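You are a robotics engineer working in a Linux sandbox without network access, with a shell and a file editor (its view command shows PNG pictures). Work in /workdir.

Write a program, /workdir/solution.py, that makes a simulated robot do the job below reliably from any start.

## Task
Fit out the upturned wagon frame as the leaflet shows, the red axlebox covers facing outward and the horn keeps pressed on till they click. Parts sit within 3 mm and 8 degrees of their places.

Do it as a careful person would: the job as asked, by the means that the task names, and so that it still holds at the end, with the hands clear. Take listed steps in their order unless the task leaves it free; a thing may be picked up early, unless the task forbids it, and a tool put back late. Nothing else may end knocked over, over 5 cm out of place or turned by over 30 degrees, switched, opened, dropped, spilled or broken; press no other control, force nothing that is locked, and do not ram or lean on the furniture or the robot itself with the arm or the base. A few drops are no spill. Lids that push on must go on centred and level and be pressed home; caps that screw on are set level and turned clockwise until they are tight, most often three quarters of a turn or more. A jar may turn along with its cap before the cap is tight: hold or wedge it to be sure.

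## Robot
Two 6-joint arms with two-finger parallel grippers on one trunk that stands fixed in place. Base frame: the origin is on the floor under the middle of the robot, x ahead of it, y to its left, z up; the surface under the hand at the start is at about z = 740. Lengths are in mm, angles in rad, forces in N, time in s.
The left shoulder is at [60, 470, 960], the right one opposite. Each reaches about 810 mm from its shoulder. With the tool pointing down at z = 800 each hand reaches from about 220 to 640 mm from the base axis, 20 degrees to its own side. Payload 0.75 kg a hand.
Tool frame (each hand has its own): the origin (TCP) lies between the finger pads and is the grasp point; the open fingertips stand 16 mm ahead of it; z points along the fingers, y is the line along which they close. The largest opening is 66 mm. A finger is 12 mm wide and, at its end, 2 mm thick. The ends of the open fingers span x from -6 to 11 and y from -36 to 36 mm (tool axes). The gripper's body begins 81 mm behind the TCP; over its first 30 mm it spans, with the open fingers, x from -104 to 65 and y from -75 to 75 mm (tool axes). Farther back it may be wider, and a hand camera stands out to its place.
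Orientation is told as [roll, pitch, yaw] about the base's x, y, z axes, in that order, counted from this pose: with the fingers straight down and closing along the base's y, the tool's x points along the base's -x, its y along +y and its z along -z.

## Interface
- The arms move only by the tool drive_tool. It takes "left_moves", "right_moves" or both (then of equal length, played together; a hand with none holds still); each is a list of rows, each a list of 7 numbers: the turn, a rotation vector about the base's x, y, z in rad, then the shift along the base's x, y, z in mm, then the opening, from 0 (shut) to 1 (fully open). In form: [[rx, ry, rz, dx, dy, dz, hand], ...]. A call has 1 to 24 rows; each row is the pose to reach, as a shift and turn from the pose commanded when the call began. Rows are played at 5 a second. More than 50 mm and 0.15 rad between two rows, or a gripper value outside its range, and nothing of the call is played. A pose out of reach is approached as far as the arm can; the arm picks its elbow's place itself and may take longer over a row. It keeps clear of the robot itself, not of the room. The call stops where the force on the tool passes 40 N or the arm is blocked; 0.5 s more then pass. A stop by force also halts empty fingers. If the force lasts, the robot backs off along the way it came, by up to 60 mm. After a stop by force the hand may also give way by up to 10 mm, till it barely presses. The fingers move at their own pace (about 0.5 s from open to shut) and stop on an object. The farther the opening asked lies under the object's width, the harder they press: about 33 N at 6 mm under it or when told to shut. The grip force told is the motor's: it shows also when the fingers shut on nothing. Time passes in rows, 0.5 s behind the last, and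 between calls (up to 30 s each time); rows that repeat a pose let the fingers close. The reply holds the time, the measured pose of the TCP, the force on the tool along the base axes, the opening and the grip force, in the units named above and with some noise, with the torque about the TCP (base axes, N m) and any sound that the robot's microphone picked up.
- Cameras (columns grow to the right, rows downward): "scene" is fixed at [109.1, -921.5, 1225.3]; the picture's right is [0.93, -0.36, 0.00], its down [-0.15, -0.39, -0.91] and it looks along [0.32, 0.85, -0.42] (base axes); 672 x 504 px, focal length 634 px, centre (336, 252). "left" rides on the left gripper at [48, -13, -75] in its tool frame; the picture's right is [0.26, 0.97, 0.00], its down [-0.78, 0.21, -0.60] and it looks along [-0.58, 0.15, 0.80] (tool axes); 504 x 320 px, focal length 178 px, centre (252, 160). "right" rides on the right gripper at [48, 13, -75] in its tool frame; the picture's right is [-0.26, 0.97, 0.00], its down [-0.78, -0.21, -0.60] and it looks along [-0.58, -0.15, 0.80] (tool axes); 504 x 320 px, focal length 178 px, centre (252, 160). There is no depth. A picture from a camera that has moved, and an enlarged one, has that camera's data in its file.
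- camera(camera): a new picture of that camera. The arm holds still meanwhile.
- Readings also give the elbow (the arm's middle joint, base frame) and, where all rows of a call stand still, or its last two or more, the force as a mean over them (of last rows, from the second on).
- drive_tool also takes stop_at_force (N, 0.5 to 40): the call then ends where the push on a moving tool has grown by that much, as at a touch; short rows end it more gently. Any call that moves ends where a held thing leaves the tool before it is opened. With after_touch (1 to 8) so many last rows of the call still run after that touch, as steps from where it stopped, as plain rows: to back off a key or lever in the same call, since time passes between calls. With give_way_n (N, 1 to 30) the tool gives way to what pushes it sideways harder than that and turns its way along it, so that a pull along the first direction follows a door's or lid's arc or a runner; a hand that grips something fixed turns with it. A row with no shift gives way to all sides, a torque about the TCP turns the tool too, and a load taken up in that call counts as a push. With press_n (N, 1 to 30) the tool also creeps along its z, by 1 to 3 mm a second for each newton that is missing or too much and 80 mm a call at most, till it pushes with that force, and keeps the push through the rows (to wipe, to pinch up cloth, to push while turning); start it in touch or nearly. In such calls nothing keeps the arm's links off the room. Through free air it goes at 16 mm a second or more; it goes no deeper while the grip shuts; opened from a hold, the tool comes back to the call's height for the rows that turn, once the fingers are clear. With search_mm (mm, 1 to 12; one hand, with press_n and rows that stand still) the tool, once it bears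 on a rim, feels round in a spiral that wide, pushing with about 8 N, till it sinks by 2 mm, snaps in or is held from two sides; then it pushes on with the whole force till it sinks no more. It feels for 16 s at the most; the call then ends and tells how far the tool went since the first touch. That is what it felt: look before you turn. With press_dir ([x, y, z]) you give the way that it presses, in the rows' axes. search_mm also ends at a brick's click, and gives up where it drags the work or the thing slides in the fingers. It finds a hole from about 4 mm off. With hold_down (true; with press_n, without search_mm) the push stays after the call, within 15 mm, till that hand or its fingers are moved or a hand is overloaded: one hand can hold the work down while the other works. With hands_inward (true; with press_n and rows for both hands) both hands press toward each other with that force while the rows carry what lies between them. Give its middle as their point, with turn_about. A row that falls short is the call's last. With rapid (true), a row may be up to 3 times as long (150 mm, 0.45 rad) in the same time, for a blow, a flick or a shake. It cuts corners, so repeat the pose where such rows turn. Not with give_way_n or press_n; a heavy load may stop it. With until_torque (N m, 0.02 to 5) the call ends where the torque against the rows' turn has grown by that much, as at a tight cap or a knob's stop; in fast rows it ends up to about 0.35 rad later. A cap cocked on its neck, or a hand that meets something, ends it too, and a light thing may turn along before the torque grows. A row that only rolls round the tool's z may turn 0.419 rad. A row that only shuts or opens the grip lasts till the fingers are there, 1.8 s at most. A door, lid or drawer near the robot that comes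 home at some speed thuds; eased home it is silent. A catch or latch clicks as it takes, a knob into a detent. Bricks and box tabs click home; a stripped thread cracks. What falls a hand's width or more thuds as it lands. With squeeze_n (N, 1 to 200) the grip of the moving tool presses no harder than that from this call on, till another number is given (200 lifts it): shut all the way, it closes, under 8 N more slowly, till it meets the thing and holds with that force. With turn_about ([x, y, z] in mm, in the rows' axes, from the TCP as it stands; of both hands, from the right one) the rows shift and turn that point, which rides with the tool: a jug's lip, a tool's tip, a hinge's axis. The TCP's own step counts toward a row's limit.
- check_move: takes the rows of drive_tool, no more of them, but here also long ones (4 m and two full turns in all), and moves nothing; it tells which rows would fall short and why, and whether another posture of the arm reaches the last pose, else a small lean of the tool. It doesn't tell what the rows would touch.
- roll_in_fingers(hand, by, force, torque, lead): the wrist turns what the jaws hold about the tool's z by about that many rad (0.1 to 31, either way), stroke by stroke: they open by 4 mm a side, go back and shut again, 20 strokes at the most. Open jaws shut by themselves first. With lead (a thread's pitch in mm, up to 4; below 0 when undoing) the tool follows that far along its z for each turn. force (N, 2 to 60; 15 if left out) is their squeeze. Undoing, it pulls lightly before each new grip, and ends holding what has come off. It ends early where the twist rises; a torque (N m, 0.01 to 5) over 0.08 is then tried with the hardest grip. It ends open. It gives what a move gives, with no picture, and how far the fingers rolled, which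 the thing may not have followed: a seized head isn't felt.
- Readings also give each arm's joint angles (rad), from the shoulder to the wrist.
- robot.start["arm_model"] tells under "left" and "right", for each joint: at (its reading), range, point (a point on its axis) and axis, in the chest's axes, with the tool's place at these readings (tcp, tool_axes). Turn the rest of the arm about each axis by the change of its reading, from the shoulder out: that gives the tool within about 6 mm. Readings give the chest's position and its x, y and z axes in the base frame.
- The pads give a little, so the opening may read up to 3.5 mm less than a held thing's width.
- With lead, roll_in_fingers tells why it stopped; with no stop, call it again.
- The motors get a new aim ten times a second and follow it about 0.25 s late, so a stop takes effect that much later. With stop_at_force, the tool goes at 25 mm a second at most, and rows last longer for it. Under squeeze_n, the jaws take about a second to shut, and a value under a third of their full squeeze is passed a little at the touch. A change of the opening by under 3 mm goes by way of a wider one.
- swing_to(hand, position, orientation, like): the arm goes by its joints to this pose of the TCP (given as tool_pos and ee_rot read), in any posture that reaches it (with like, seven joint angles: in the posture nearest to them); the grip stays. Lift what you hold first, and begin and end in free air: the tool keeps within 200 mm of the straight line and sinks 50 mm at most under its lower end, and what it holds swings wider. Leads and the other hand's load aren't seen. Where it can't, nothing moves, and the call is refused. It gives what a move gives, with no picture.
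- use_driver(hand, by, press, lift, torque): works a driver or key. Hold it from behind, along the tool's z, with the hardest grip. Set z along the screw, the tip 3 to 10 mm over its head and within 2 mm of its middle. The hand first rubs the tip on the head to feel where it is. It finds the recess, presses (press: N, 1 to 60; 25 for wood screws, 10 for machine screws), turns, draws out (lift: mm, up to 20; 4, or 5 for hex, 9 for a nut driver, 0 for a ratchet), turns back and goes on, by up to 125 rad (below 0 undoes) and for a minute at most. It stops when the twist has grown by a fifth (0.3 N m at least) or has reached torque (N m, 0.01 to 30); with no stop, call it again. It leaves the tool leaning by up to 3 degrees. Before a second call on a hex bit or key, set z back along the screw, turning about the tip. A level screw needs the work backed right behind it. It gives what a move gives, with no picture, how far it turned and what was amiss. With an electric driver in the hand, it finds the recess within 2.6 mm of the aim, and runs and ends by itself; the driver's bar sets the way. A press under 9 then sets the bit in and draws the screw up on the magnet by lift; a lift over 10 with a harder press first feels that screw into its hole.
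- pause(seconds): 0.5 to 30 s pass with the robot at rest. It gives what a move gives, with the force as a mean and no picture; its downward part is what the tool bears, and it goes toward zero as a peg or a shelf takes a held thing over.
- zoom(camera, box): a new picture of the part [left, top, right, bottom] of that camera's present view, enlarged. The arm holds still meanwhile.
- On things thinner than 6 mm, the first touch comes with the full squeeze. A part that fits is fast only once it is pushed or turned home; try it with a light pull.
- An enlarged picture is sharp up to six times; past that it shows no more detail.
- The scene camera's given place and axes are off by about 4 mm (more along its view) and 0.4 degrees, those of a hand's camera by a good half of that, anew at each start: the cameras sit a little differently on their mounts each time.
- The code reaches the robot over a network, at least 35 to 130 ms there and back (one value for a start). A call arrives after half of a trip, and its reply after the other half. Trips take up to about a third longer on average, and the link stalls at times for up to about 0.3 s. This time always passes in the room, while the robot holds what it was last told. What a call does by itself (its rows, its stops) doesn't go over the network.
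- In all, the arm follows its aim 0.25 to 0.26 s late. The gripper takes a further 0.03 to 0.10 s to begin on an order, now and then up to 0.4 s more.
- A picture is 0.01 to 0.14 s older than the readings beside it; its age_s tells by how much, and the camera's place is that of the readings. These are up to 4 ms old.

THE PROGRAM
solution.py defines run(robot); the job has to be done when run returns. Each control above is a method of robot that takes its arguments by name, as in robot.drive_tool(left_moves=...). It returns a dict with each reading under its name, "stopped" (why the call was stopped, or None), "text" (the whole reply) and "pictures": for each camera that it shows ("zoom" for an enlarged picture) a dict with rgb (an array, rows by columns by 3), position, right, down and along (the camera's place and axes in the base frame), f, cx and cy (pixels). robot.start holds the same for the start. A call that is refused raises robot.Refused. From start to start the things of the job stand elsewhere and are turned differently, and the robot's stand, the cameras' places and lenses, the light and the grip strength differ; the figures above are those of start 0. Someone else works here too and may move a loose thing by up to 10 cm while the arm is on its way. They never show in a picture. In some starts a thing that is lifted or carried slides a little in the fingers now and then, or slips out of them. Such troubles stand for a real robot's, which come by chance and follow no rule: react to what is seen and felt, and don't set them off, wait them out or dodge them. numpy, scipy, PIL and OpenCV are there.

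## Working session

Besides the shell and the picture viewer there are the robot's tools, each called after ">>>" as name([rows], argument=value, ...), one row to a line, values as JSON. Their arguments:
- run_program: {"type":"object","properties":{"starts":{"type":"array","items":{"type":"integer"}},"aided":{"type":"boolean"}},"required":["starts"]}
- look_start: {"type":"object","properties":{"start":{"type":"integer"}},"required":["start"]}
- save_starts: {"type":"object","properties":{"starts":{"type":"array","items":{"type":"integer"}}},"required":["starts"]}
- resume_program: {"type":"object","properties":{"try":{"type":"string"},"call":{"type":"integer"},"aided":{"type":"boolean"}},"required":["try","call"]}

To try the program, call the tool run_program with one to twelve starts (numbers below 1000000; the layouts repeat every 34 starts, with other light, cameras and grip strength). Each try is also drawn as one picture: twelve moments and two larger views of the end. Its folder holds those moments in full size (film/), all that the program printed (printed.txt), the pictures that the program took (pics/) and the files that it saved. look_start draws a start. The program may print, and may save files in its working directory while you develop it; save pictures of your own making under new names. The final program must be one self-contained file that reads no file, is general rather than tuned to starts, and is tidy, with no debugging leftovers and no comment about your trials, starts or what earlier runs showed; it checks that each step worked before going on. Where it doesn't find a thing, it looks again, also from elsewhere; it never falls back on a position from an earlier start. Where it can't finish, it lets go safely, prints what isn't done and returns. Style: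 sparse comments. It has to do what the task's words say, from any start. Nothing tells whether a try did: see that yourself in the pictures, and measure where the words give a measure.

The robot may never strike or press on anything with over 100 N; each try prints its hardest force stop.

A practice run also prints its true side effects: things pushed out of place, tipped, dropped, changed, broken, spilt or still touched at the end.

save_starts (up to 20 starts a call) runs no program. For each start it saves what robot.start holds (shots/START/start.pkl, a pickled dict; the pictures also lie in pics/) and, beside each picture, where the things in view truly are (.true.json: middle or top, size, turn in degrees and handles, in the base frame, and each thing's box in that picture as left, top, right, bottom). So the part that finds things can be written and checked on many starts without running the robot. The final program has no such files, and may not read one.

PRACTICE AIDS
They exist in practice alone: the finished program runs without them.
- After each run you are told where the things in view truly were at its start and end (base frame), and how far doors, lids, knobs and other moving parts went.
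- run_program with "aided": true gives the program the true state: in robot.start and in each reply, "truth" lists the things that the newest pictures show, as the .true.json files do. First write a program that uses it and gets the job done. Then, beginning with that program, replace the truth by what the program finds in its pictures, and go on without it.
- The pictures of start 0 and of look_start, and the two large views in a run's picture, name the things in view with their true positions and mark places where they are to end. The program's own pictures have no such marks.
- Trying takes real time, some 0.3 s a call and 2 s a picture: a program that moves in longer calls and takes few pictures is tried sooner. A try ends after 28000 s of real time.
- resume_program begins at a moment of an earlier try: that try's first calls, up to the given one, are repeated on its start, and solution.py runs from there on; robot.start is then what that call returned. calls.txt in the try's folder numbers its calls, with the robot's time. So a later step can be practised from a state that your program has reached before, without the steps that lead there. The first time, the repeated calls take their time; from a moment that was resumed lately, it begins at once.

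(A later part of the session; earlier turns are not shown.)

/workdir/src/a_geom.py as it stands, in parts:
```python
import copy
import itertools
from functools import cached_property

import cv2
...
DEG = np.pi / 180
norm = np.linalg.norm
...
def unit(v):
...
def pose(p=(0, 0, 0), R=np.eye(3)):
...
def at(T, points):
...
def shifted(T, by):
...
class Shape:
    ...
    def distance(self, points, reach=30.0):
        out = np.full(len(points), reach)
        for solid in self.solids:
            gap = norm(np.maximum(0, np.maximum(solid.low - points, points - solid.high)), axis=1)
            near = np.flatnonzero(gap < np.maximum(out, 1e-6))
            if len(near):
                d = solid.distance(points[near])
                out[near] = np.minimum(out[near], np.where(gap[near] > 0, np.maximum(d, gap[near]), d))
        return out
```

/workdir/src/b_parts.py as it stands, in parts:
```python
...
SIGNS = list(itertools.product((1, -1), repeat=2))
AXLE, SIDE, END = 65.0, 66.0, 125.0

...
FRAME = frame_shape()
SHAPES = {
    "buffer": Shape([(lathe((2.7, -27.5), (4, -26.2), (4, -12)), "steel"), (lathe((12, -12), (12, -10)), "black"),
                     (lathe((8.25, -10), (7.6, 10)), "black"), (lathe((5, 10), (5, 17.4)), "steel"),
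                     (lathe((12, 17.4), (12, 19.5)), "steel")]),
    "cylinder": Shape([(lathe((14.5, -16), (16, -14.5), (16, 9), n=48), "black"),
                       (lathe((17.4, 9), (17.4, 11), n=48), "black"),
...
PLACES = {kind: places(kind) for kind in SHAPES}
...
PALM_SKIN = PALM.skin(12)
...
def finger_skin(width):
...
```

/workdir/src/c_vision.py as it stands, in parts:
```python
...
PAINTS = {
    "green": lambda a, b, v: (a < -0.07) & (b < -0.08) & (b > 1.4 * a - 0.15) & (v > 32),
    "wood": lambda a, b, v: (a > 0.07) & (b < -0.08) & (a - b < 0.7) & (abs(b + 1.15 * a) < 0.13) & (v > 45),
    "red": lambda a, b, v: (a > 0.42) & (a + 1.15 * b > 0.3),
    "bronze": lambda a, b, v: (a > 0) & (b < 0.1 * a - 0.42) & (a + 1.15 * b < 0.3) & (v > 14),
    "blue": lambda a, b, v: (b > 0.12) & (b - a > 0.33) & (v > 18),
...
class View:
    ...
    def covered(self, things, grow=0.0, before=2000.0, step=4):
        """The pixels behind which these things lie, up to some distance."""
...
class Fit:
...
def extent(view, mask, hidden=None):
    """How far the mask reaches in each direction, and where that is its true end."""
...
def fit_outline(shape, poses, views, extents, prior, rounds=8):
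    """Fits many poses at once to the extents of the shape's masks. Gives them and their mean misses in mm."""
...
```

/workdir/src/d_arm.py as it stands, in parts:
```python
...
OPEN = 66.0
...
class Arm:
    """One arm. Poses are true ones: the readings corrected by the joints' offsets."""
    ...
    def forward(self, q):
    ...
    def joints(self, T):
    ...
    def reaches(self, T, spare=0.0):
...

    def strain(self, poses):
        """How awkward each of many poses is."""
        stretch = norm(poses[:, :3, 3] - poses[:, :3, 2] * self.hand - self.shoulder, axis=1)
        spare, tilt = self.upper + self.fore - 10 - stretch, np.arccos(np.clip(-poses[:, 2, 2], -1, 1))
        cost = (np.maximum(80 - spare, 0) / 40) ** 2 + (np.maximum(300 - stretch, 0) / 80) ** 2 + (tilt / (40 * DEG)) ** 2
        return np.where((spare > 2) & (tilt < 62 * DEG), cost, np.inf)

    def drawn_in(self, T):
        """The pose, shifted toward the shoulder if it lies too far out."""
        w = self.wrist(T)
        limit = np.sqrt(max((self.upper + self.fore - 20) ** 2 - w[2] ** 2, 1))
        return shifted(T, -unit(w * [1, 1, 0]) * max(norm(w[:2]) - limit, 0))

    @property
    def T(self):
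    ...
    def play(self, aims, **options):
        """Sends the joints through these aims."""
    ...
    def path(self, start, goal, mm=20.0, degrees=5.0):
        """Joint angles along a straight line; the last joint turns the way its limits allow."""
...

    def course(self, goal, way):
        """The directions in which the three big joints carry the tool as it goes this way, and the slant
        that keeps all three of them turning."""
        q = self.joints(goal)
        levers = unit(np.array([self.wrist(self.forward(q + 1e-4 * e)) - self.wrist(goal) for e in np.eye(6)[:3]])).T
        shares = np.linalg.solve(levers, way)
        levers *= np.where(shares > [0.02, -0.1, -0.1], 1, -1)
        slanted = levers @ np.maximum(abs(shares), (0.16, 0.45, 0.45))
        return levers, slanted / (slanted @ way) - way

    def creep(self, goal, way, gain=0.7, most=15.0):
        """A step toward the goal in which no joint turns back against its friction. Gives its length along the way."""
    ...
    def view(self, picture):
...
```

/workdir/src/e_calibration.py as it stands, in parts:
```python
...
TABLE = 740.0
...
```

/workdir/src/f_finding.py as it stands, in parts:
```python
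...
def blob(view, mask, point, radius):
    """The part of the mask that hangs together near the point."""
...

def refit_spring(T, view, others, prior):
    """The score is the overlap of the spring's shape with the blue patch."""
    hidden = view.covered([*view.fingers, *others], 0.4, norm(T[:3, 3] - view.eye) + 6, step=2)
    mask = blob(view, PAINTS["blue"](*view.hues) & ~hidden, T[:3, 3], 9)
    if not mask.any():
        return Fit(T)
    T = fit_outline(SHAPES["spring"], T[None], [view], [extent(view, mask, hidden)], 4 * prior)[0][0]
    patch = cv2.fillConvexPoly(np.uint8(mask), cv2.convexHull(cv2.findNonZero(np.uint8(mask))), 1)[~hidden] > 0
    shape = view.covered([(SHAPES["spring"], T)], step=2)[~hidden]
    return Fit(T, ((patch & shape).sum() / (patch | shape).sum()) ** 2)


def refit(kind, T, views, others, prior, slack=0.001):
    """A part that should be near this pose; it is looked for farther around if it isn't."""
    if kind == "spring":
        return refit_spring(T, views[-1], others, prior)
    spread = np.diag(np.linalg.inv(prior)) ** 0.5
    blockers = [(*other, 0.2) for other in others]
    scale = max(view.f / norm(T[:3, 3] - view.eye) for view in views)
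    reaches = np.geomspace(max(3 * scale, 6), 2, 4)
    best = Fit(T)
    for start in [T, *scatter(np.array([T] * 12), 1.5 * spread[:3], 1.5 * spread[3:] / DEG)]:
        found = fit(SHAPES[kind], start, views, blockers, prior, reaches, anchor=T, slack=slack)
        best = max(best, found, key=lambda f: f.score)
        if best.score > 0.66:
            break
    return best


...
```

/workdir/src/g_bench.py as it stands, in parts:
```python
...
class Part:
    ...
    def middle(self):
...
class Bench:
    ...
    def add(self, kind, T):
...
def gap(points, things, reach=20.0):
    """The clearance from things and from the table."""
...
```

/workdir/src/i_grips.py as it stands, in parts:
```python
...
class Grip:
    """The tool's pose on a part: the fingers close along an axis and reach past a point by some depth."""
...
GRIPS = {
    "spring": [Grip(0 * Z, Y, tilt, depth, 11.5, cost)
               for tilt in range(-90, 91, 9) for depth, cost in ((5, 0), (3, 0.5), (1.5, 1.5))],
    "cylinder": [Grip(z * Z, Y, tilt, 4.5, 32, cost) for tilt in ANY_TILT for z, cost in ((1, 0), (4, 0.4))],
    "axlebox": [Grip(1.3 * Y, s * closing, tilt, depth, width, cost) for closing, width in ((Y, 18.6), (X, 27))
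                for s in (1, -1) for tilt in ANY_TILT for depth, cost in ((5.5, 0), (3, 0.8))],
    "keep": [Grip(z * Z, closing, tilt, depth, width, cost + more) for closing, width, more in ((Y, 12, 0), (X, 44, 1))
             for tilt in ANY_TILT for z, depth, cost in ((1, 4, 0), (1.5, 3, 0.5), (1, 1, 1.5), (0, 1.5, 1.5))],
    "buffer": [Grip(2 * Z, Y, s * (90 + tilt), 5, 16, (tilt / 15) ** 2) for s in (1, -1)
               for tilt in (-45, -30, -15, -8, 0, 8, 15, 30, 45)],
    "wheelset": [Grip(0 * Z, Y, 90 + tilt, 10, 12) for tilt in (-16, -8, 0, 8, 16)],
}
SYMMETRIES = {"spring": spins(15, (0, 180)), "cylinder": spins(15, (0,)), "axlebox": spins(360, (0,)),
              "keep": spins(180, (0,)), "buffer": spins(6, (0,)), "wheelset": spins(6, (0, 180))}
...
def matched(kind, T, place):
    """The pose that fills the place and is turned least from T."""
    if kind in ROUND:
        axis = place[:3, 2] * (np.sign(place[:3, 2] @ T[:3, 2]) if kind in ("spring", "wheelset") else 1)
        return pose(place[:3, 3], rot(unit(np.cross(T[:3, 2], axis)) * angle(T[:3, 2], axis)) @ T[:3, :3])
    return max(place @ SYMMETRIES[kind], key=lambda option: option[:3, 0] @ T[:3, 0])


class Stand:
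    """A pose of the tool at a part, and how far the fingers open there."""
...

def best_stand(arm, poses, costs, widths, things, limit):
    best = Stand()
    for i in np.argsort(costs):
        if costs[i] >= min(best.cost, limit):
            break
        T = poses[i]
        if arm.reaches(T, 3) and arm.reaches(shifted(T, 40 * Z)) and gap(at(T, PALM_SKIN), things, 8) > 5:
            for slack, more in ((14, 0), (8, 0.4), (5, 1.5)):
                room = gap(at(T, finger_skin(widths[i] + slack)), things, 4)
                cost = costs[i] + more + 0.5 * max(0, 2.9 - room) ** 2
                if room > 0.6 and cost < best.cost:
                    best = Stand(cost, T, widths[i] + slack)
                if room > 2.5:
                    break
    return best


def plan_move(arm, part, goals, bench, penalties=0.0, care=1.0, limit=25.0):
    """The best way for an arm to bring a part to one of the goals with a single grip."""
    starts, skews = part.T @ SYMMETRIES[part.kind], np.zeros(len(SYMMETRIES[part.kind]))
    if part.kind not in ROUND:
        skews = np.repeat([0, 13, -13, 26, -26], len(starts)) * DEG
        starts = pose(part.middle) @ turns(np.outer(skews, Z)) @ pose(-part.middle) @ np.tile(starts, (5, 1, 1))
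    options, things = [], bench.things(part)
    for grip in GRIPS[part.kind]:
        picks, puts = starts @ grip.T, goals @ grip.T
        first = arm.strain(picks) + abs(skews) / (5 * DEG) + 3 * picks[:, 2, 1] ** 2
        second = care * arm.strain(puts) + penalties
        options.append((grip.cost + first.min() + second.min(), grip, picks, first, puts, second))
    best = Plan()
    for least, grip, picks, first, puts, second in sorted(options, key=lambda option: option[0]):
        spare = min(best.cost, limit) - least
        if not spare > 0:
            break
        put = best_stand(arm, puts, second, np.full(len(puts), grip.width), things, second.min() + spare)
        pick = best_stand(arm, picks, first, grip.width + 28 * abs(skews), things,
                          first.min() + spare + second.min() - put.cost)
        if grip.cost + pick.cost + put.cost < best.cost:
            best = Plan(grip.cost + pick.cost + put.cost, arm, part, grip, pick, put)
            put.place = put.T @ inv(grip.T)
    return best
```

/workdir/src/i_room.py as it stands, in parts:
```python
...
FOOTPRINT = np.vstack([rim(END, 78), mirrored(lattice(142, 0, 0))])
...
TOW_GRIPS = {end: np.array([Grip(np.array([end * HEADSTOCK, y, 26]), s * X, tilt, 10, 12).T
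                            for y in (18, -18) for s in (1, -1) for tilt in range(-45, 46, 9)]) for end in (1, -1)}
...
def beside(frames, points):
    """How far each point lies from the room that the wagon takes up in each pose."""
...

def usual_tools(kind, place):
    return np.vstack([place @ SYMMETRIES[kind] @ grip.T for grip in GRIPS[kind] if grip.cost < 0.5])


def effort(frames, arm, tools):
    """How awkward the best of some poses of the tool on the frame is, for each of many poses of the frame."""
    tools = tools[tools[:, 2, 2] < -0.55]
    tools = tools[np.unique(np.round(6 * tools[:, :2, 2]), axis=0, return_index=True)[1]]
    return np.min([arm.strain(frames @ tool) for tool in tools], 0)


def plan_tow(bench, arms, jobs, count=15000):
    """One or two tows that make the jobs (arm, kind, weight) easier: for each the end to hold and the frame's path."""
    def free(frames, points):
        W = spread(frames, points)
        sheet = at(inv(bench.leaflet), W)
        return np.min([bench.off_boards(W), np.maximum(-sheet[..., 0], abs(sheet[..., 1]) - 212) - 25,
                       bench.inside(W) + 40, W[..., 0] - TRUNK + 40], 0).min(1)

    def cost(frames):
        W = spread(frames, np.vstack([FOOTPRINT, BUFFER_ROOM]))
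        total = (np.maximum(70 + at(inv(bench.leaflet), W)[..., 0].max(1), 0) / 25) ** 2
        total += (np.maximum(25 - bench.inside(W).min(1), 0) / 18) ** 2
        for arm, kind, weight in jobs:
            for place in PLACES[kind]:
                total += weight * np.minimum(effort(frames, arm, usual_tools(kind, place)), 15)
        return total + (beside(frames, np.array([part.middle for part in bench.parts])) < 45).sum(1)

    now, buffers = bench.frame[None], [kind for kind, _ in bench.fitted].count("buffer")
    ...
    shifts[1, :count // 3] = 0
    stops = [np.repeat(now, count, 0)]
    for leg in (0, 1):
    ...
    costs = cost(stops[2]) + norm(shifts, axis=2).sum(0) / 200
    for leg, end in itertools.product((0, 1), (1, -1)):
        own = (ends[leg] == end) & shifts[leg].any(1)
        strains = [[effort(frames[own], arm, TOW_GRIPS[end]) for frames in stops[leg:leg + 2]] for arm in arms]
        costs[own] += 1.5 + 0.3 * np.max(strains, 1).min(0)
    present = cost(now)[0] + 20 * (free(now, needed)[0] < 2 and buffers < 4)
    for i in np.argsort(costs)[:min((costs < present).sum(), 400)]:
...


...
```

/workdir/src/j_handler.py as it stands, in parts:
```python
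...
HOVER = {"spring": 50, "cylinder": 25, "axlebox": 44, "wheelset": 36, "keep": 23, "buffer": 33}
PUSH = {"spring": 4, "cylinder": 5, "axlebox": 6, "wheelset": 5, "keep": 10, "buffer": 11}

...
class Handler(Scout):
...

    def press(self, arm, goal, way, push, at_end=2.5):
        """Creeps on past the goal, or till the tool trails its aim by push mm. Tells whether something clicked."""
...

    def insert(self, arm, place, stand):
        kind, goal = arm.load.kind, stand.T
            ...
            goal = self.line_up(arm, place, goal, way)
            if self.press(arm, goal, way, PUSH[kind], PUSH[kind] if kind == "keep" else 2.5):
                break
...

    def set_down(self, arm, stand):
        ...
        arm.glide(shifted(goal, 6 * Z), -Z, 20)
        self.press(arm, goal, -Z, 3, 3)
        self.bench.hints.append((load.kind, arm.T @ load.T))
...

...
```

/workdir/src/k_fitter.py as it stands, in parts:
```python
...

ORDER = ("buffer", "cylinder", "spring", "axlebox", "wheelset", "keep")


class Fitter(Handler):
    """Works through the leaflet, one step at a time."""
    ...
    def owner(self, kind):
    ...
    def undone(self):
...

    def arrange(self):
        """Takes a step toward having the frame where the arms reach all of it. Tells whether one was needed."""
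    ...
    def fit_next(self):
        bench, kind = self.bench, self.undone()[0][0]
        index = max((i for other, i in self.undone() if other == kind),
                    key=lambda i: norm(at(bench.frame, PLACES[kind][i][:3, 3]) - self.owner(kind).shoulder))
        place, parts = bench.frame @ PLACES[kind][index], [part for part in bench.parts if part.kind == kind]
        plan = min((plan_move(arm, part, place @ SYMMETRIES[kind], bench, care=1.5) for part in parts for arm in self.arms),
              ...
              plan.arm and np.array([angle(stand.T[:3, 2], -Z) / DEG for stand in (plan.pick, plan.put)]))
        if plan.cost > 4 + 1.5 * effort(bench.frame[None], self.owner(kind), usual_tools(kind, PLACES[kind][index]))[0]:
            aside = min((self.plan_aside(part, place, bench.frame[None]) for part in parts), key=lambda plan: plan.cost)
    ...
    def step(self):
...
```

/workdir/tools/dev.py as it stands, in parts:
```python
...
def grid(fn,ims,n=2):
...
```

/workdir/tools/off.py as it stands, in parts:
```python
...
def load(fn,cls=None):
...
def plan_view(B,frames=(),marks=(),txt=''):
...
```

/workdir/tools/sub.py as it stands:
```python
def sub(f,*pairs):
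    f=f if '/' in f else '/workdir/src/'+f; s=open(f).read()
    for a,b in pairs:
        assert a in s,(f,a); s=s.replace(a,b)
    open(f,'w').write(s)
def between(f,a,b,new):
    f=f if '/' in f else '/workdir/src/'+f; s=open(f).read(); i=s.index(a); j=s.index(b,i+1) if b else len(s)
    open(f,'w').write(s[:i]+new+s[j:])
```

```bash
cd /workdir
python - <<'EOF'
import sys; sys.path.insert(0,'tools')
from sub import *
sub('a_geom.py',("out = np.full(len(points), reach)","out = np.full(len(points), float(reach))"))
between('d_arm.py','    def strain(','    def drawn_in','''    def strain(self, poses):
        """How awkward each of many poses is."""
        wrists = poses[:, :3, 3] - poses[:, :3, 2] * self.hand - self.shoulder
        stretch, tilt = norm(wrists, axis=1), np.arccos(np.clip(-poses[:, 2, 2], -1, 1))
        spare, slope = self.upper + self.fore - 10 - stretch, np.arccos(wrists[:, 2] / stretch)
        upper, fore = (np.arccos(np.clip((stretch ** 2 + a ** 2 - b ** 2) / (2 * a * stretch), -1, 1))
                       for a, b in ((self.upper, self.fore), (self.fore, self.upper)))
        forearms = unit(wrists * [1, 1, 0]) * np.sin(slope + fore)[:, None] + np.outer(np.cos(slope + fore), Z)
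        bent = np.arccos(np.clip((forearms * poses[:, :3, 2]).sum(1), -1, 1)) - self.offsets[4]
        cost = (np.maximum(80 - spare, 0) / 40) ** 2 + (np.maximum(300 - stretch, 0) / 80) ** 2 + (tilt / (40 * DEG)) ** 2
        within = (slope - upper - self.crank - self.offsets[1] < self.HIGH[1] - 0.01) & (bent > self.LOW[4] + 0.02)
        return np.where(within & (spare > 2) & (tilt < 62 * DEG), cost, np.inf)

''')
sub('d_arm.py',('''    def course(self''','''    def softness(self, way):
        """How far the waist (rad) and the tool (mm) give way to a newton."""
        lever = np.cross(self.T[:3, 3] - self.shoulder, way)[2]
        return lever / 9e4, 0.6 + lever ** 2 / 9e4

    def shove(self, way, newtons):
        """Pushes harder on what holds the tool back, without pushing sideways."""
        aim = self.joints(shifted(self.forward(self.aim), 0.6 * newtons * way))
        aim[0] += newtons * self.softness(way)[0]
        self.play([(self.aim + aim) / 2, aim])

    def course(self'''))
between('j_handler.py','    def press(','    def insert(','''    def press(self, arm, goal, way, most, at_end=4.5):
        """Creeps on till the tool is past the goal or is held back by so many newtons. Tells whether something clicked."""
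        start = left = (goal - arm.T)[:3, 3] @ way
        softness, sent, lag, click = arm.softness(way)[1], 0, 0, False
        while not click and left > -0.5 * at_end and lag < softness * (most if left > 1.2 else at_end):
            if lag > 2.5:
                arm.shove(way, 3)
                sent += 3 * softness
            else:
                sent += max(arm.creep(shifted(goal, at_end * way), way, 0.5, 3), 0.5)
            left = (goal - arm.T)[:3, 3] @ way
            sent = max(sent, start - left)
            lag, click = sent - start + left, "snap" in arm.reply.get("heard", "")
            trace("press", (arm.T - goal)[:3, 3] @ self.bench.frame[:3, :3], lag / softness, -arm.force @ way, arm.reply.get("heard", ""))
        if lag > 3:
            arm.shove(way, (1 - lag) / softness)
        return click

''')
sub('j_handler.py',('''PUSH = {"spring": 4, "cylinder": 5, "axlebox": 6, "wheelset": 5, "keep": 10, "buffer": 11}''','''PUSH = {"spring": 7, "cylinder": 9, "axlebox": 10, "wheelset": 9, "keep": 18, "buffer": 11}'''),
('PUSH[kind] if kind == "keep" else 2.5','PUSH[kind] if kind == "keep" else 4.5'),("self.press(arm, goal, -Z, 3, 3)","self.press(arm, goal, -Z, 4.5)"))
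between('f_finding.py','def refit_spring','def refit(','''def refit_spring(T, view, others, prior):
    """The score tells how well the blue patch fills the spring's shape."""
    hidden = view.covered([*view.fingers, *others], 0.4, norm(T[:3, 3] - view.eye) + 6, step=2)
    hidden |= ~view.covered([(SHAPES["spring"], T)], 4.5)
    mask = blob(view, PAINTS["blue"](*view.hues) & ~hidden, T[:3, 3], 9)
    if not mask.any():
        return Fit(T)
    T = fit_outline(SHAPES["spring"], T[None], [view], [extent(view, mask, hidden)], 4 * prior)[0][0]
    patch = cv2.fillConvexPoly(np.uint8(mask), cv2.convexHull(cv2.findNonZero(np.uint8(mask))), 1)[~hidden] > 0
    shape = view.covered([(SHAPES["spring"], T)], step=2)[~hidden]
    return Fit(T, (patch & shape).sum() ** 3 / (shape.sum() ** 2 * patch.sum() + 1))


''')
sub('i_room.py',("tools = tools[tools[:, 2, 2] < -0.55]","tools = tools[tools[:, 2, 2] < -0.75]"),
('''        for arm, kind, weight in jobs:
            for place in PLACES[kind]:
                total += weight * np.minimum(effort(frames, arm, usual_tools(kind, place)), 15)
        return total + (beside(frames, np.array([part.middle for part in bench.parts])) < 45).sum(1)
''','''        for (arm, kind, index), weight in jobs.items():
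            total += weight * np.minimum(effort(frames, arm, usual_tools(kind, index)), 9)
        return total
'''),
("def usual_tools(kind, place):\n    return np.vstack([place @","def usual_tools(kind, index):\n    return np.vstack([PLACES[kind][index] @"),
("    for leg, end in itertools","    for part in bench.parts:\n        costs += beside(stops[2], part.middle[None])[:, 0] < 45\n    for leg, end in itertools"),
("present = cost(now)[0] + 20","present = cost(now)[0] - 1 + 20"),
("make the jobs (arm, kind, weight) easier","make the weighted jobs easier"))
between('k_fitter.py','    def arrange(','        whole = ','''    def awkwardness(self, kind):
        """For each open place of a kind, how hard it is to reach."""
        return {i: effort(self.bench.frame[None], self.owner(kind), usual_tools(kind, i))[0]
                for other, i in self.undone() if other == kind}

    def arrange(self):
        """Takes a step toward having the frame where the arms reach all of it. Tells whether one was needed."""
        bench, current = self.bench, self.undone()[0][0]
        early = current == "buffer"
        if self.berth and self.berth[0] == early and min(self.awkwardness(current).values()) < 6:
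            if abs(at(self.berth[1] - bench.frame, FOOTPRINT)).max() < 15:
                return False
        jobs = Counter()
        for kind, i in self.undone():
            alike = "keep" if kind in ("spring", "axlebox") else kind
            jobs[self.owner(kind), alike, i] += 1 if kind == current else 0.1 if early else 0.7
        tows = plan_tow(bench, self.arms, jobs) if self.tows < 12 else []
        if not tows:
            self.berth = early, bench.frame
            return False
''')
between('k_fitter.py','        index = max((i for other','        place, parts =','''        awkward = self.awkwardness(kind)
        index = max(awkward, key=lambda i: awkward[i] if awkward[i] < 6 else -awkward[i])
''')
sub('k_fitter.py',("4 + 1.5 * effort(bench.frame[None], self.owner(kind), usual_tools(kind, PLACES[kind][index]))[0]","4 + 1.5 * min(awkward[index], 6)"))
sub('a_geom.py',("import itertools\n","import itertools\nfrom collections import Counter\n"))
EOF
cat > tools/b1.py <<'EOF'
exec(open('/workdir/tools/off.py').read())
ims=[]
class Sim(Fitter):
    def tow(s,end,path): s.bench.frame=path[-1]; s.Fs.append(path[-1])
    def pick(s,plan): s.bench.parts.remove(plan.part); s.kind=plan.part.kind; plan.arm.jaws=lambda *a:0
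    def set_down(s,arm,st): s.bench.add(s.kind,st.place); s.M.append(st.place[:3,3])
    def insert(s,*a): pass
    def verify(s,arm,kind,i): s.bench.fitted.add((kind,i))
def trace(*a): print(' '.join('%.1f'%x if isinstance(x,float) else str(x.round().astype(int)[:2]) if isinstance(x,np.ndarray) else str(x) for x in a),end='; ')
for fn in sys.argv[1:]:
    J=load(fn,Sim); J.Fs=[]; J.M=[]; B0=copy.copy(J.bench); B0.parts=list(B0.parts); t=time.time()
    try:
        for _ in range(60):
            if J.undone(): J.step()
    except Trouble as e: print('TROUBLE',e)
    print('\n==',fn,'%.0fs'%(time.time()-t),len(J.undone()))
    ims.append(plan_view(B0,J.Fs,J.M,fn))
grid('a.png',ims,2)
EOF
OMP_NUM_THREADS=1 python tools/b1.py 023_start9/S 019_start0/S 019_start15/S
```

```text
tow 1 -1 [429 -52] 88.4; plan buffer 1 0.3 left [394 334] [ 1 18]; plan buffer 0 0.0 left [394 240] [1 0]; plan buffer 2 inf None None None; regrasp 0.2 [453 246] [420 241]; plan buffer 2 inf None None None; regrasp 0.1 [420 240] [420 241]; tow 2 1 [493 -48] 65.6; tow 1 -1 [477 -29] 57.0; plan buffer 2 2.7 left [420 240] [ 0 48]; plan buffer 3 inf None None None; regrasp 0.1 [452 342] [417 335]; plan buffer 3 inf None None None; regrasp 0.1 [420 340] [421 341]; plan buffer 3 inf None None None; regrasp 0.1 [420 340] [421 341]; plan buffer 3 inf None None None; regrasp 0.1 [420 340] [421 341]; plan buffer 3 inf None None None; regrasp 0.1 [420 340] [421 341]; plan buffer 3 inf None None None; regrasp 0.1 [420 340] [421 341]; plan buffer 3 inf None None None; regrasp 0.1 [420 340] [421 341]; plan buffer 3 inf None None None; regrasp 0.1 [420 340] [421 341]; plan buffer 3 inf None None None; regrasp 0.1 [420 340] [421 341]; plan buffer 3 inf None None None; regrasp 0.1 [420 340] [421 341]; plan buffer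 3 inf None None None; regrasp 0.1 [420 340] [421 341]; plan buffer 3 inf None None None; regrasp 0.1 [420 340] [421 341]; plan buffer 3 inf None None None; regrasp 0.1 [420 340] [421 341]; plan buffer 3 inf None None None; regrasp 0.1 [420 340] [421 341]; plan buffer 3 inf None None None; regrasp 0.1 [420 340] [421 341]; plan buffer 3 inf None None None; regrasp 0.1 [420 340] [421 341]; plan buffer 3 inf None None None; regrasp 0.1 [420 340] [421 341]; plan buffer 3 inf None None None; regrasp 0.1 [420 340] [421 341]; plan buffer 3 inf None None None; regrasp 0.1 [420 340] [421 341]; plan buffer 3 inf None None None; regrasp 0.1 [420 340] [421 341]; plan buffer 3 inf None None None; regrasp 0.1 [420 340] [421 341]; plan buffer 3 inf None None None; regrasp 0.1 [420 340] [421 341]; plan buffer 3 inf None None None; regrasp 0.1 [420 340] [421 341]; plan buffer 3 inf None None None; regrasp 0.1 [420 340] [421 341]; plan buffer 3 inf None None None; regrasp 0.1 [420 340] [421 341]; plan buffer 3 inf None None None; regrasp 0.1 [420 340] [421 341]; plan buffer 3 inf None None None; regrasp 0.1 [420 340] [421 341]; plan buffer 3 inf None None None; regrasp 0.1 [420 340] [421 341]; plan buffer 3 inf None None None; regrasp 0.1 [420 340] [421 341]; plan buffer 3 inf None None None; regrasp 0.1 [420 340] [421 341]; plan buffer 3 inf None None None; regrasp 0.1 [420 340] [421 341]; plan buffer 3 inf None None None; regrasp 0.1 [420 340] [421 341]; plan buffer 3 inf None None None; regrasp 0.1 [420 340] [421 341]; plan buffer 3 inf None None None; regrasp 0.1 [420 340] [421 341]; plan buffer 3 inf None None None; regrasp 0.1 [420 340] [421 341]; plan buffer 3 inf None None None; regrasp 0.1 [420 340] [421 341]; plan buffer 3 inf None None None; regrasp 0.1 [420 340] [421 341]; plan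 buffer 3 inf None None None; regrasp 0.1 [420 340] [421 341]; plan buffer 3 inf None None None; regrasp 0.1 [420 340] [421 341]; plan buffer 3 inf None None None; regrasp 0.1 [420 340] [421 341]; plan buffer 3 inf None None None; regrasp 0.1 [420 340] [421 341]; plan buffer 3 inf None None None; regrasp 0.1 [420 340] [421 341]; plan buffer 3 inf None None None; regrasp 0.1 [420 340] [421 341]; plan buffer 3 inf None None None; regrasp 0.1 [420 340] [421 341]; plan buffer 3 inf None None None; regrasp 0.1 [420 340] [421 341]; plan buffer 3 inf None None None; regrasp 0.1 [420 340] [421 341]; plan buffer 3 inf None None None; regrasp 0.1 [420 340] [421 341]; plan buffer 3 inf None None None; regrasp 0.1 [420 340] [421 341]; plan buffer 3 inf None None None; regrasp 0.1 [420 340] [421 341]; plan buffer 3 inf None None None; regrasp 0.1 [420 340] [421 341]; plan buffer 3 inf None None None; regrasp 0.1 [420 340] [421 341]; plan buffer 3 inf None None None; regrasp 0.1 [420 340] [421 341]; 
== 023_start9/S 22s 16
aside spring [375 -78] 0.9; aside axlebox [294 -77] 1.5; aside axlebox [ 306 -150] 1.3; aside keep [ 326 -201] 2.2; tow 1 1 [378  -7] -121.9; plan buffer 0 9.3 left [364 272] [ 1 36]; regrasp 0.9 [359 367] [361 461]; plan buffer 0 9.3 left [360 460] [ 0 36]; regrasp 0.6 [360 460] [361 461]; plan buffer 0 9.3 left [360 460] [ 0 36]; regrasp 0.6 [360 460] [361 461]; plan buffer 1 3.6 left [364 272] [ 1 12]; plan buffer 2 0.3 left [307 262] [ 3 18]; plan buffer 3 0.1 left [302 357] [4 0]; plan cylinder 0 0.2 right [ 460 -219] [8 9]; plan spring 2 1.8 right [ 543 -429] [27 27]; plan spring 3 1.7 right [ 380 -360] [27 27]; plan spring 0 0.3 right [ 589 -309] [9 9]; plan spring 1 inf None None None; regrasp 2.7 [ 599 -253] [ 534 -300]; plan spring 1 9.4 right [ 540 -300]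 [54 36]; regrasp 0.6 [ 540 -300] [ 543 -300]; plan spring 1 9.4 right [ 540 -300] [54 36]; regrasp 0.6 [ 540 -300] [ 543 -300]; plan axlebox 2 1.5 right [ 463 -323] [27 27]; plan axlebox 3 1.5 right [ 440 -480] [27 27]; plan axlebox 0 0.0 right [ 440 -400] [0 0]; plan axlebox 1 2.6 right [ 356 -279] [0 0]; plan wheelset 0 0.7 left [485 371] [16 24]; plan wheelset 1 0.1 left [490 272] [7 8]; plan keep 2 inf None None None; regrasp 0.1 [ 540 -480] [ 538 -483]; plan keep 2 inf None None None; regrasp 0.1 [ 540 -480] [ 538 -483]; plan keep 2 inf None None None; regrasp 0.1 [ 540 -480] [ 538 -483]; plan keep 2 inf None None None; regrasp 0.1 [ 540 -480] [ 538 -483]; plan keep 2 inf None None None; regrasp 0.1 [ 540 -480] [ 538 -483]; plan keep 2 inf None None None; regrasp 0.1 [ 540 -480] [ 538 -483]; plan keep 2 inf None None None; regrasp 0.1 [ 540 -480] [ 538 -483]; plan keep 2 inf None None None; regrasp 0.1 [ 540 -480] [ 538 -483]; plan keep 2 inf None None None; regrasp 0.1 [ 540 -480] [ 538 -483]; plan keep 2 inf None None None; regrasp 0.1 [ 540 -480] [ 538 -483]; plan keep 2 inf None None None; regrasp 0.1 [ 540 -480] [ 538 -483]; plan keep 2 inf None None None; regrasp 0.1 [ 540 -480] [ 538 -483]; plan keep 2 inf None None None; regrasp 0.1 [ 540 -480] [ 538 -483]; plan keep 2 inf None None None; regrasp 0.1 [ 540 -480] [ 538 -483]; plan keep 2 inf None None None; regrasp 0.1 [ 540 -480] [ 538 -483]; plan keep 2 inf None None None; regrasp 0.1 [ 540 -480] [ 538 -483]; plan keep 2 inf None None None; regrasp 0.1 [ 540 -480] [ 538 -483]; plan keep 2 inf None None None; regrasp 0.1 [ 540 -480] [ 538 -483]; plan keep 2 inf None None None; regrasp 0.1 [ 540 -480] [ 538 -483]; plan keep 2 inf None None None; regrasp 0.1 [ 540 -480] [ 538 -483]; plan keep 2 inf None None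 None; regrasp 0.1 [ 540 -480] [ 538 -483]; plan keep 2 inf None None None; regrasp 0.1 [ 540 -480] [ 538 -483]; plan keep 2 inf None None None; regrasp 0.1 [ 540 -480] [ 538 -483]; plan keep 2 inf None None None; regrasp 0.1 [ 540 -480] [ 538 -483]; plan keep 2 inf None None None; regrasp 0.1 [ 540 -480] [ 538 -483]; plan keep 2 inf None None None; regrasp 0.1 [ 540 -480] [ 538 -483]; plan keep 2 inf None None None; regrasp 0.1 [ 540 -480] [ 538 -483]; plan keep 2 inf None None None; regrasp 0.1 [ 540 -480] [ 538 -483]; plan keep 2 inf None None None; regrasp 0.1 [ 540 -480] [ 538 -483]; plan keep 2 inf None None None; regrasp 0.1 [ 540 -480] [ 538 -483]; plan keep 2 inf None None None; regrasp 0.1 [ 540 -480] [ 538 -483]; plan keep 2 inf None None None; regrasp 0.1 [ 540 -480] [ 538 -483]; plan keep 2 inf None None None; regrasp 0.1 [ 540 -480] [ 538 -483]; plan keep 2 inf None None None; regrasp 0.1 [ 540 -480] [ 538 -483]; plan keep 2 inf None None None; regrasp 0.1 [ 540 -480] [ 538 -483]; plan keep 2 inf None None None; regrasp 0.1 [ 540 -480] [ 538 -483]; plan keep 2 inf None None None; regrasp 0.1 [ 540 -480] [ 538 -483]; plan keep 2 inf None None None; regrasp 0.1 [ 540 -480] [ 538 -483]; plan keep 2 inf None None None; regrasp 0.1 [ 540 -480] [ 538 -483]; plan keep 2 inf None None None; regrasp 0.1 [ 540 -480] [ 538 -483]; 
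== 019_start0/S 225s 4
aside axlebox [409 -24] 1.4; aside axlebox [360 -80] 1.3; aside axlebox [473 -82] 1.8; tow 2 -1 [410   5] 32.2; tow 2 -1 [487  34] 40.8; tow 1 1 [425  48] 62.3; plan buffer 3 4.6 left [364 417] [ 0 30]; plan buffer 2 0.6 left [421 425] [ 1 24]; plan buffer 1 0.2 left [362 322] [ 2 12]; plan buffer 0 0.0 left [420 329] [5 0]; tow 1 1 [376  16] 75.0; plan cylinder 0 inf None None None; regrasp 11.2 [ 292 -189] [ 363 -583]; plan cylinder 0 3.3 right [ 360 -580] [55 36]; plan spring 1 2.9 right [ 591 -385] [36 36]; plan spring 0 1.8 right [ 335 -247] [27 27]; plan spring 3 0.1 right [ 308 -256] [8 9]; plan spring 2 2.3 right [ 647 -200] [27 27]; plan axlebox 1 3.1 right [ 380 -320] [36 36]; plan axlebox 0 1.3 right [ 463 -275] [27 27]; plan axlebox 3 0.1 right [ 360 -440] [9 9]; plan axlebox 2 0.0 right [ 480 -420] [0 0]; plan wheelset 1 0.6 left [546 320] [ 8 20]; plan wheelset 0 0.0 left [547 417] [0 0]; plan keep 1 inf None None None; regrasp 0.0 [ 418 -492] [ 421 -497]; plan keep 1 inf None None None; regrasp 0.0 [ 420 -500] [ 421 -497]; plan keep 1 inf None None None; regrasp 0.0 [ 420 -500] [ 421 -497]; plan keep 1 inf None None None; regrasp 0.0 [ 420 -500] [ 421 -497]; plan keep 1 inf None None None; regrasp 0.0 [ 420 -500] [ 421 -497]; plan keep 1 inf None None None; regrasp 0.0 [ 420 -500] [ 421 -497]; plan keep 1 inf None None None; regrasp 0.0 [ 420 -500] [ 421 -497]; plan keep 1 inf None None None; regrasp 0.0 [ 420 -500] [ 421 -497]; plan keep 1 inf None None None; regrasp 0.0 [ 420 -500] [ 421 -497]; plan keep 1 inf None None None; regrasp 0.0 [ 420 -500] [ 421 -497]; plan keep 1 inf None None None; regrasp 0.0 [ 420 -500] [ 421 -497]; plan keep 1 inf None None None; regrasp 0.0 [ 420 -500] [ 421 -497]; plan keep 1 inf None None None; regrasp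 0.0 [ 420 -500] [ 421 -497]; plan keep 1 inf None None None; regrasp 0.0 [ 420 -500] [ 421 -497]; plan keep 1 inf None None None; regrasp 0.0 [ 420 -500] [ 421 -497]; plan keep 1 inf None None None; regrasp 0.0 [ 420 -500] [ 421 -497]; plan keep 1 inf None None None; regrasp 0.0 [ 420 -500] [ 421 -497]; plan keep 1 inf None None None; regrasp 0.0 [ 420 -500] [ 421 -497]; plan keep 1 inf None None None; regrasp 0.0 [ 420 -500] [ 421 -497]; plan keep 1 inf None None None; regrasp 0.0 [ 420 -500] [ 421 -497]; plan keep 1 inf None None None; regrasp 0.0 [ 420 -500] [ 421 -497]; plan keep 1 inf None None None; regrasp 0.0 [ 420 -500] [ 421 -497]; plan keep 1 inf None None None; regrasp 0.0 [ 420 -500] [ 421 -497]; plan keep 1 inf None None None; regrasp 0.0 [ 420 -500] [ 421 -497]; plan keep 1 inf None None None; regrasp 0.0 [ 420 -500] [ 421 -497]; plan keep 1 inf None None None; regrasp 0.0 [ 420 -500] [ 421 -497]; plan keep 1 inf None None None; regrasp 0.0 [ 420 -500] [ 421 -497]; plan keep 1 inf None None None; regrasp 0.0 [ 420 -500] [ 421 -497]; plan keep 1 inf None None None; regrasp 0.0 [ 420 -500] [ 421 -497]; plan keep 1 inf None None None; regrasp 0.0 [ 420 -500] [ 421 -497]; plan keep 1 inf None None None; regrasp 0.0 [ 420 -500] [ 421 -497]; plan keep 1 inf None None None; regrasp 0.0 [ 420 -500] [ 421 -497]; plan keep 1 inf None None None; regrasp 0.0 [ 420 -500] [ 421 -497]; plan keep 1 inf None None None; regrasp 0.0 [ 420 -500] [ 421 -497]; plan keep 1 inf None None None; regrasp 0.0 [ 420 -500] [ 421 -497]; plan keep 1 inf None None None; regrasp 0.0 [ 420 -500] [ 421 -497]; plan keep 1 inf None None None; regrasp 0.0 [ 420 -500] [ 421 -497]; plan keep 1 inf None None None; regrasp 0.0 [ 420 -500] [ 421 -497]; plan keep 1 inf None None None; regrasp 0.0 [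 420 -500] [ 421 -497]; plan keep 1 inf None None None; regrasp 0.0 [ 420 -500] [ 421 -497]; 
== 019_start15/S 61s 4
```

```bash
cd /workdir
python - <<'EOF'
import sys; sys.path.insert(0,'tools')
from sub import *
between('i_grips.py','def best_stand(','def plan_move','''def snugness(T, width, things):
    """A cost for how little room the hand has, and how far to open it."""
    best = np.inf, OPEN
    if gap(at(T, PALM_SKIN), things, 8) > 5:
        for slack, more in ((14, 0), (8, 0.4), (5, 1.5)):
            room = gap(at(T, finger_skin(width + slack)), things, 4)
            if room > 0.6:
                best = min(best, (more + 0.7 * max(0, 2.9 - room) ** 2, width + slack))
            if not -3.5 < room < 2.5:
                break
    return best


def best_stand(arm, poses, costs, widths, things, limit):
    best = Stand()
    for i in np.argsort(costs):
        if costs[i] >= min(best.cost, limit):
            break
        if arm.reaches(poses[i], 3) and arm.reaches(shifted(poses[i], 40 * Z)):
            cost, opening = snugness(poses[i], widths[i], things)
            if costs[i] + cost < best.cost:
                best = Stand(costs[i] + cost, poses[i], opening)
    return best


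''')
sub('i_grips.py',('(np.sign(place[:3, 2] @ T[:3, 2]) if kind in ("spring", "wheelset") else 1)','(-1 if kind in ("spring", "wheelset") and place[:3, 2] @ T[:3, 2] < 0 else 1)'),
("((Y, 12, 0), (X, 44, 1))","((Y, 12, 0), (X, 44, 0))"))
sub('i_grips.py',("width, cost + more) for closing, width, more in ((Y, 12, 0), (X, 44, 0))","width, cost) for closing, width in ((Y, 12), (X, 44))"))
between('i_room.py','def usual_tools(','def plan_tow','''@cache
def leans(kind):
    """For each way that the tool can lean as it fits the first part of a kind: a cost, and its pose on the frame."""
    frame, best = pose(TABLE * Z), {}
    things = [(FRAME, frame)] + [(SHAPES[other], frame @ T) for other in ORDER[:ORDER.index(kind)] for T in PLACES[other]]
    for grip in sorted(GRIPS[kind], key=lambda grip: grip.cost):
        for T in PLACES[kind][0] @ SYMMETRIES[kind] @ grip.T:
            lean = tuple(np.round(6 * T[:2, 2]))
            least = best.get(lean, (5,))[0]
            if T[2, 2] < -0.65 and grip.cost < least - 0.3:
                cost = grip.cost + snugness(frame @ T, grip.width, things)[0]
                if cost < least:
                    best[lean] = cost, T
    return list(best.values())


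def effort(frames, arm, kind, index):
    """How awkward it is to fill a place, for each of many poses of the frame."""
    mirror = np.diag([*np.where(PLACES[kind][index][:2, 3] < 0, -1, 1), 1, 1])
    return np.min([cost + arm.strain(frames @ (mirror @ T)) for cost, T in leans(kind)], 0)


''')
sub('i_room.py',("effort(frames, arm, usual_tools(kind, index))","effort(frames, arm, kind, index)"),
("""        strains = [[effort(frames[own], arm, TOW_GRIPS[end]) for frames in stops[leg:leg + 2]] for arm in arms]
""","""        strains = [[arm.strain(frames[own] @ grip) for frames in stops[leg:leg + 2]]
                   for arm in arms for grip in TOW_GRIPS[end][1:10]]
"""))
sub('k_fitter.py',("self.owner(kind), usual_tools(kind, i))","self.owner(kind), kind, i)"),
('''            alike = "keep" if kind in ("spring", "axlebox") else kind
            jobs[self.owner(kind), alike, i] += 1''','''            jobs[self.owner(kind), kind, i] = 1'''),("jobs = Counter()","jobs = {}"),
('''ORDER = ("buffer", "cylinder", "spring", "axlebox", "wheelset", "keep")


''',''))
sub('a_geom.py',("from collections import Counter\n",""),("import cached_property","import cache, cached_property"))
sub('b_parts.py',("AXLE, SIDE, END",'ORDER = ("buffer", "cylinder", "spring", "axlebox", "wheelset", "keep")\nAXLE, SIDE, END'))
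sub('tools/b1.py',("            if J.undone(): J.step()","            if J.undone() and J.regrips<3: J.step()"))
EOF
cat > tools/b2.py <<'EOF'
exec(open('/workdir/tools/off.py').read())
for k in ORDER:
    t=time.time(); Ls=leans(k); M=np.full((11,11),' . ',object)
    for c,T in Ls: i,j=np.round(-6*T[:2,2]).astype(int)+5; M[j,i]='%3.1f'%c
    print(k,'%.1fs'%(time.time()-t)); print('\n'.join(' '.join(r) for r in M if set(r)!={' . '}))
EOF
OMP_NUM_THREADS=1 python tools/b2.py
```

```text
buffer 0.3s
 .   .   .   .   .  4.7  .  2.9  .   .   . 
 .   .   .   .   .  0.8 0.3 1.0 4.0  .   . 
 .   .   .   .   .  0.0 0.5 1.0 4.0  .   . 
 .   .   .   .  0.9 0.0 0.3 1.0 4.0  .   . 
 .   .   .  4.4 0.3 0.0 0.3 1.0 4.0  .   . 
 .   .   .   .  0.9 0.0 0.3 1.0 4.0  .   . 
 .   .   .   .   .  0.0 0.5 1.0 4.0  .   . 
 .   .   .   .   .  0.1 0.3 1.0 4.0  .   . 
 .   .   .   .   .  0.0 0.3 1.0  .   .   . 
cylinder 0.3s
 .   .   .   .   .  0.4  .   .   .   .   . 
 .   .   .  0.1 0.4 0.4 0.4 0.1  .   .   . 
 .   .  0.0 0.0 0.2 0.4 0.2 0.0 0.0  .   . 
 .   .  0.2 0.0 0.0 0.0 0.0 0.0 0.2  .   . 
 .  0.0 0.0 0.0 0.0 0.0 0.0 0.0 0.0 0.0  . 
 .   .  0.2 0.0 0.0 0.0 0.0 0.0 0.2  .   . 
 .   .  0.0 0.0 0.2 0.4 0.2 0.0 0.0  .   . 
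 .   .   .  0.1 0.4 0.4 0.4 0.1  .   .   . 
 .   .   .   .   .  0.4  .   .   .   .   . 
spring 1.5s
 .  1.0 0.1  .   .   .   .   .  0.1 1.0  . 
 .  0.0 0.0 0.0 3.5  .  3.5 0.0 0.0 0.0  . 
 .  0.0 0.0 0.0 0.0 0.0 0.0 0.0 0.0 0.0  . 
 .  0.0 0.0 0.0 3.5  .  3.5 0.0 0.0 0.0  . 
 .  1.0 0.1  .   .   .   .   .  0.1 1.0  . 
axlebox 0.1s
 .  0.0 0.0 0.0 0.0 0.0 0.0 0.0 0.0 0.0  . 
 .   .   .   .   .  4.3  .   .   .   .   . 
wheelset 0.1s
 .  0.0 0.0 0.0 0.0 0.0 0.0 0.0 0.0 0.0  . 
 .  0.0 0.0 0.0 0.0 0.0 0.0 0.0 0.0 0.0  . 
 .  0.0 0.0 0.0 0.0 0.0 0.0 0.0 0.0 0.0  . 
 .  0.0 0.0 0.0 0.0 0.0 0.0 0.0 0.0 0.0  . 
 .  0.0 0.0 0.0 0.0 0.0 0.0 0.0 0.0 0.0  . 
keep 0.3s
 .   .   .   .   .  0.0  .   .   .   .   . 
 .   .   .   .   .  0.0  .   .   .   .   . 
 .   .   .   .   .  0.0  .   .   .   .   . 
 .   .   .   .   .  0.0  .   .   .   .   . 
 .   .   .   .   .  0.0  .   .   .   .   . 
 .   .   .   .   .  0.0  .   .   .   .   . 
 .   .   .   .   .  0.0  .   .   .   .   . 
 .   .   .   .   .  0.0  .   .   .   .   . 
 .   .   .   .   .  0.0  .   .   .   .   . 
```

```bash
cd /workdir; python - <<'EOF'
import sys; sys.path.insert(0,'tools')
from sub import *
between('i_grips.py','    "buffer": [Grip','    "wheelset": [Grip','''    "buffer": [Grip(z * Z, Y, s * (90 + tilt), 5, 16, (tilt / 15) ** 2 + cost) for z, cost in ((2, 0), (4.5, 0.2))
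               for s in (1, -1) for tilt in (-45, -30, -15, -8, 0, 8, 15, 30, 45)],
''')
sub('tools/b1.py',("def trace(*a): print(","def trace(*a):\n  if a[0]!='plan' or a[3]>3: print("))
EOF
OMP_NUM_THREADS=1 python tools/b1.py 023_start9/S 019_start0/S 019_start15/S
```

```text
tow 1 -1 [429 -52] 88.4; plan buffer 2 inf None None None; regrasp 0.2 [453 246] [420 241]; plan buffer 2 inf None None None; regrasp 0.1 [420 240] [420 241]; plan buffer 2 inf None None None; regrasp 0.1 [420 240] [420 241]; 
== 023_start9/S 7s 17
aside spring [375 -78] 0.9; aside axlebox [294 -77] 1.5; aside axlebox [ 306 -150] 1.3; aside keep [ 326 -201] 1.2; tow 2 1 [366 -25] -123.8; tow 1 -1 [403   7] -128.1; plan buffer 0 4.2 left [364 272] [ 1 36]; tow 2 -1 [311   3] -97.5; tow 1 1 [330 -43] -89.2; plan spring 1 inf None None None; regrasp 12.7 [ 599 -253] [ 534 -300]; plan spring 1 7.0 right [ 540 -300] [45 45]; regrasp 6.4 [ 540 -300] [ 529 -294]; plan keep 1 inf None None None; regrasp 11.2 [ 266 -355] [ 342 -360]; plan keep 1 inf None None None; regrasp 10.3 [ 340 -360] [ 342 -360]; plan keep 1 inf None None None; regrasp 10.3 [ 340 -360] [ 342 -360]; 
== 019_start0/S 30s 1
aside axlebox [409 -24] 1.4; aside axlebox [360 -80] 1.3; aside axlebox [473 -82] 1.8; tow 2 -1 [468   4] 37.2; tow 1 1 [443  48] 55.2; plan buffer 3 3.2 left [364 417] [ 0 36]; aside cylinder [ 292 -189] 11.2; tow 1 1 [330  12] 90.3; plan cylinder 0 3.3 right [ 360 -580] [55 36]; plan keep 1 7.3 right [ 418 -492] [36 36]; plan keep 0 3.4 right [ 568 -431] [8 9]; 
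== 019_start15/S 7s 0
```

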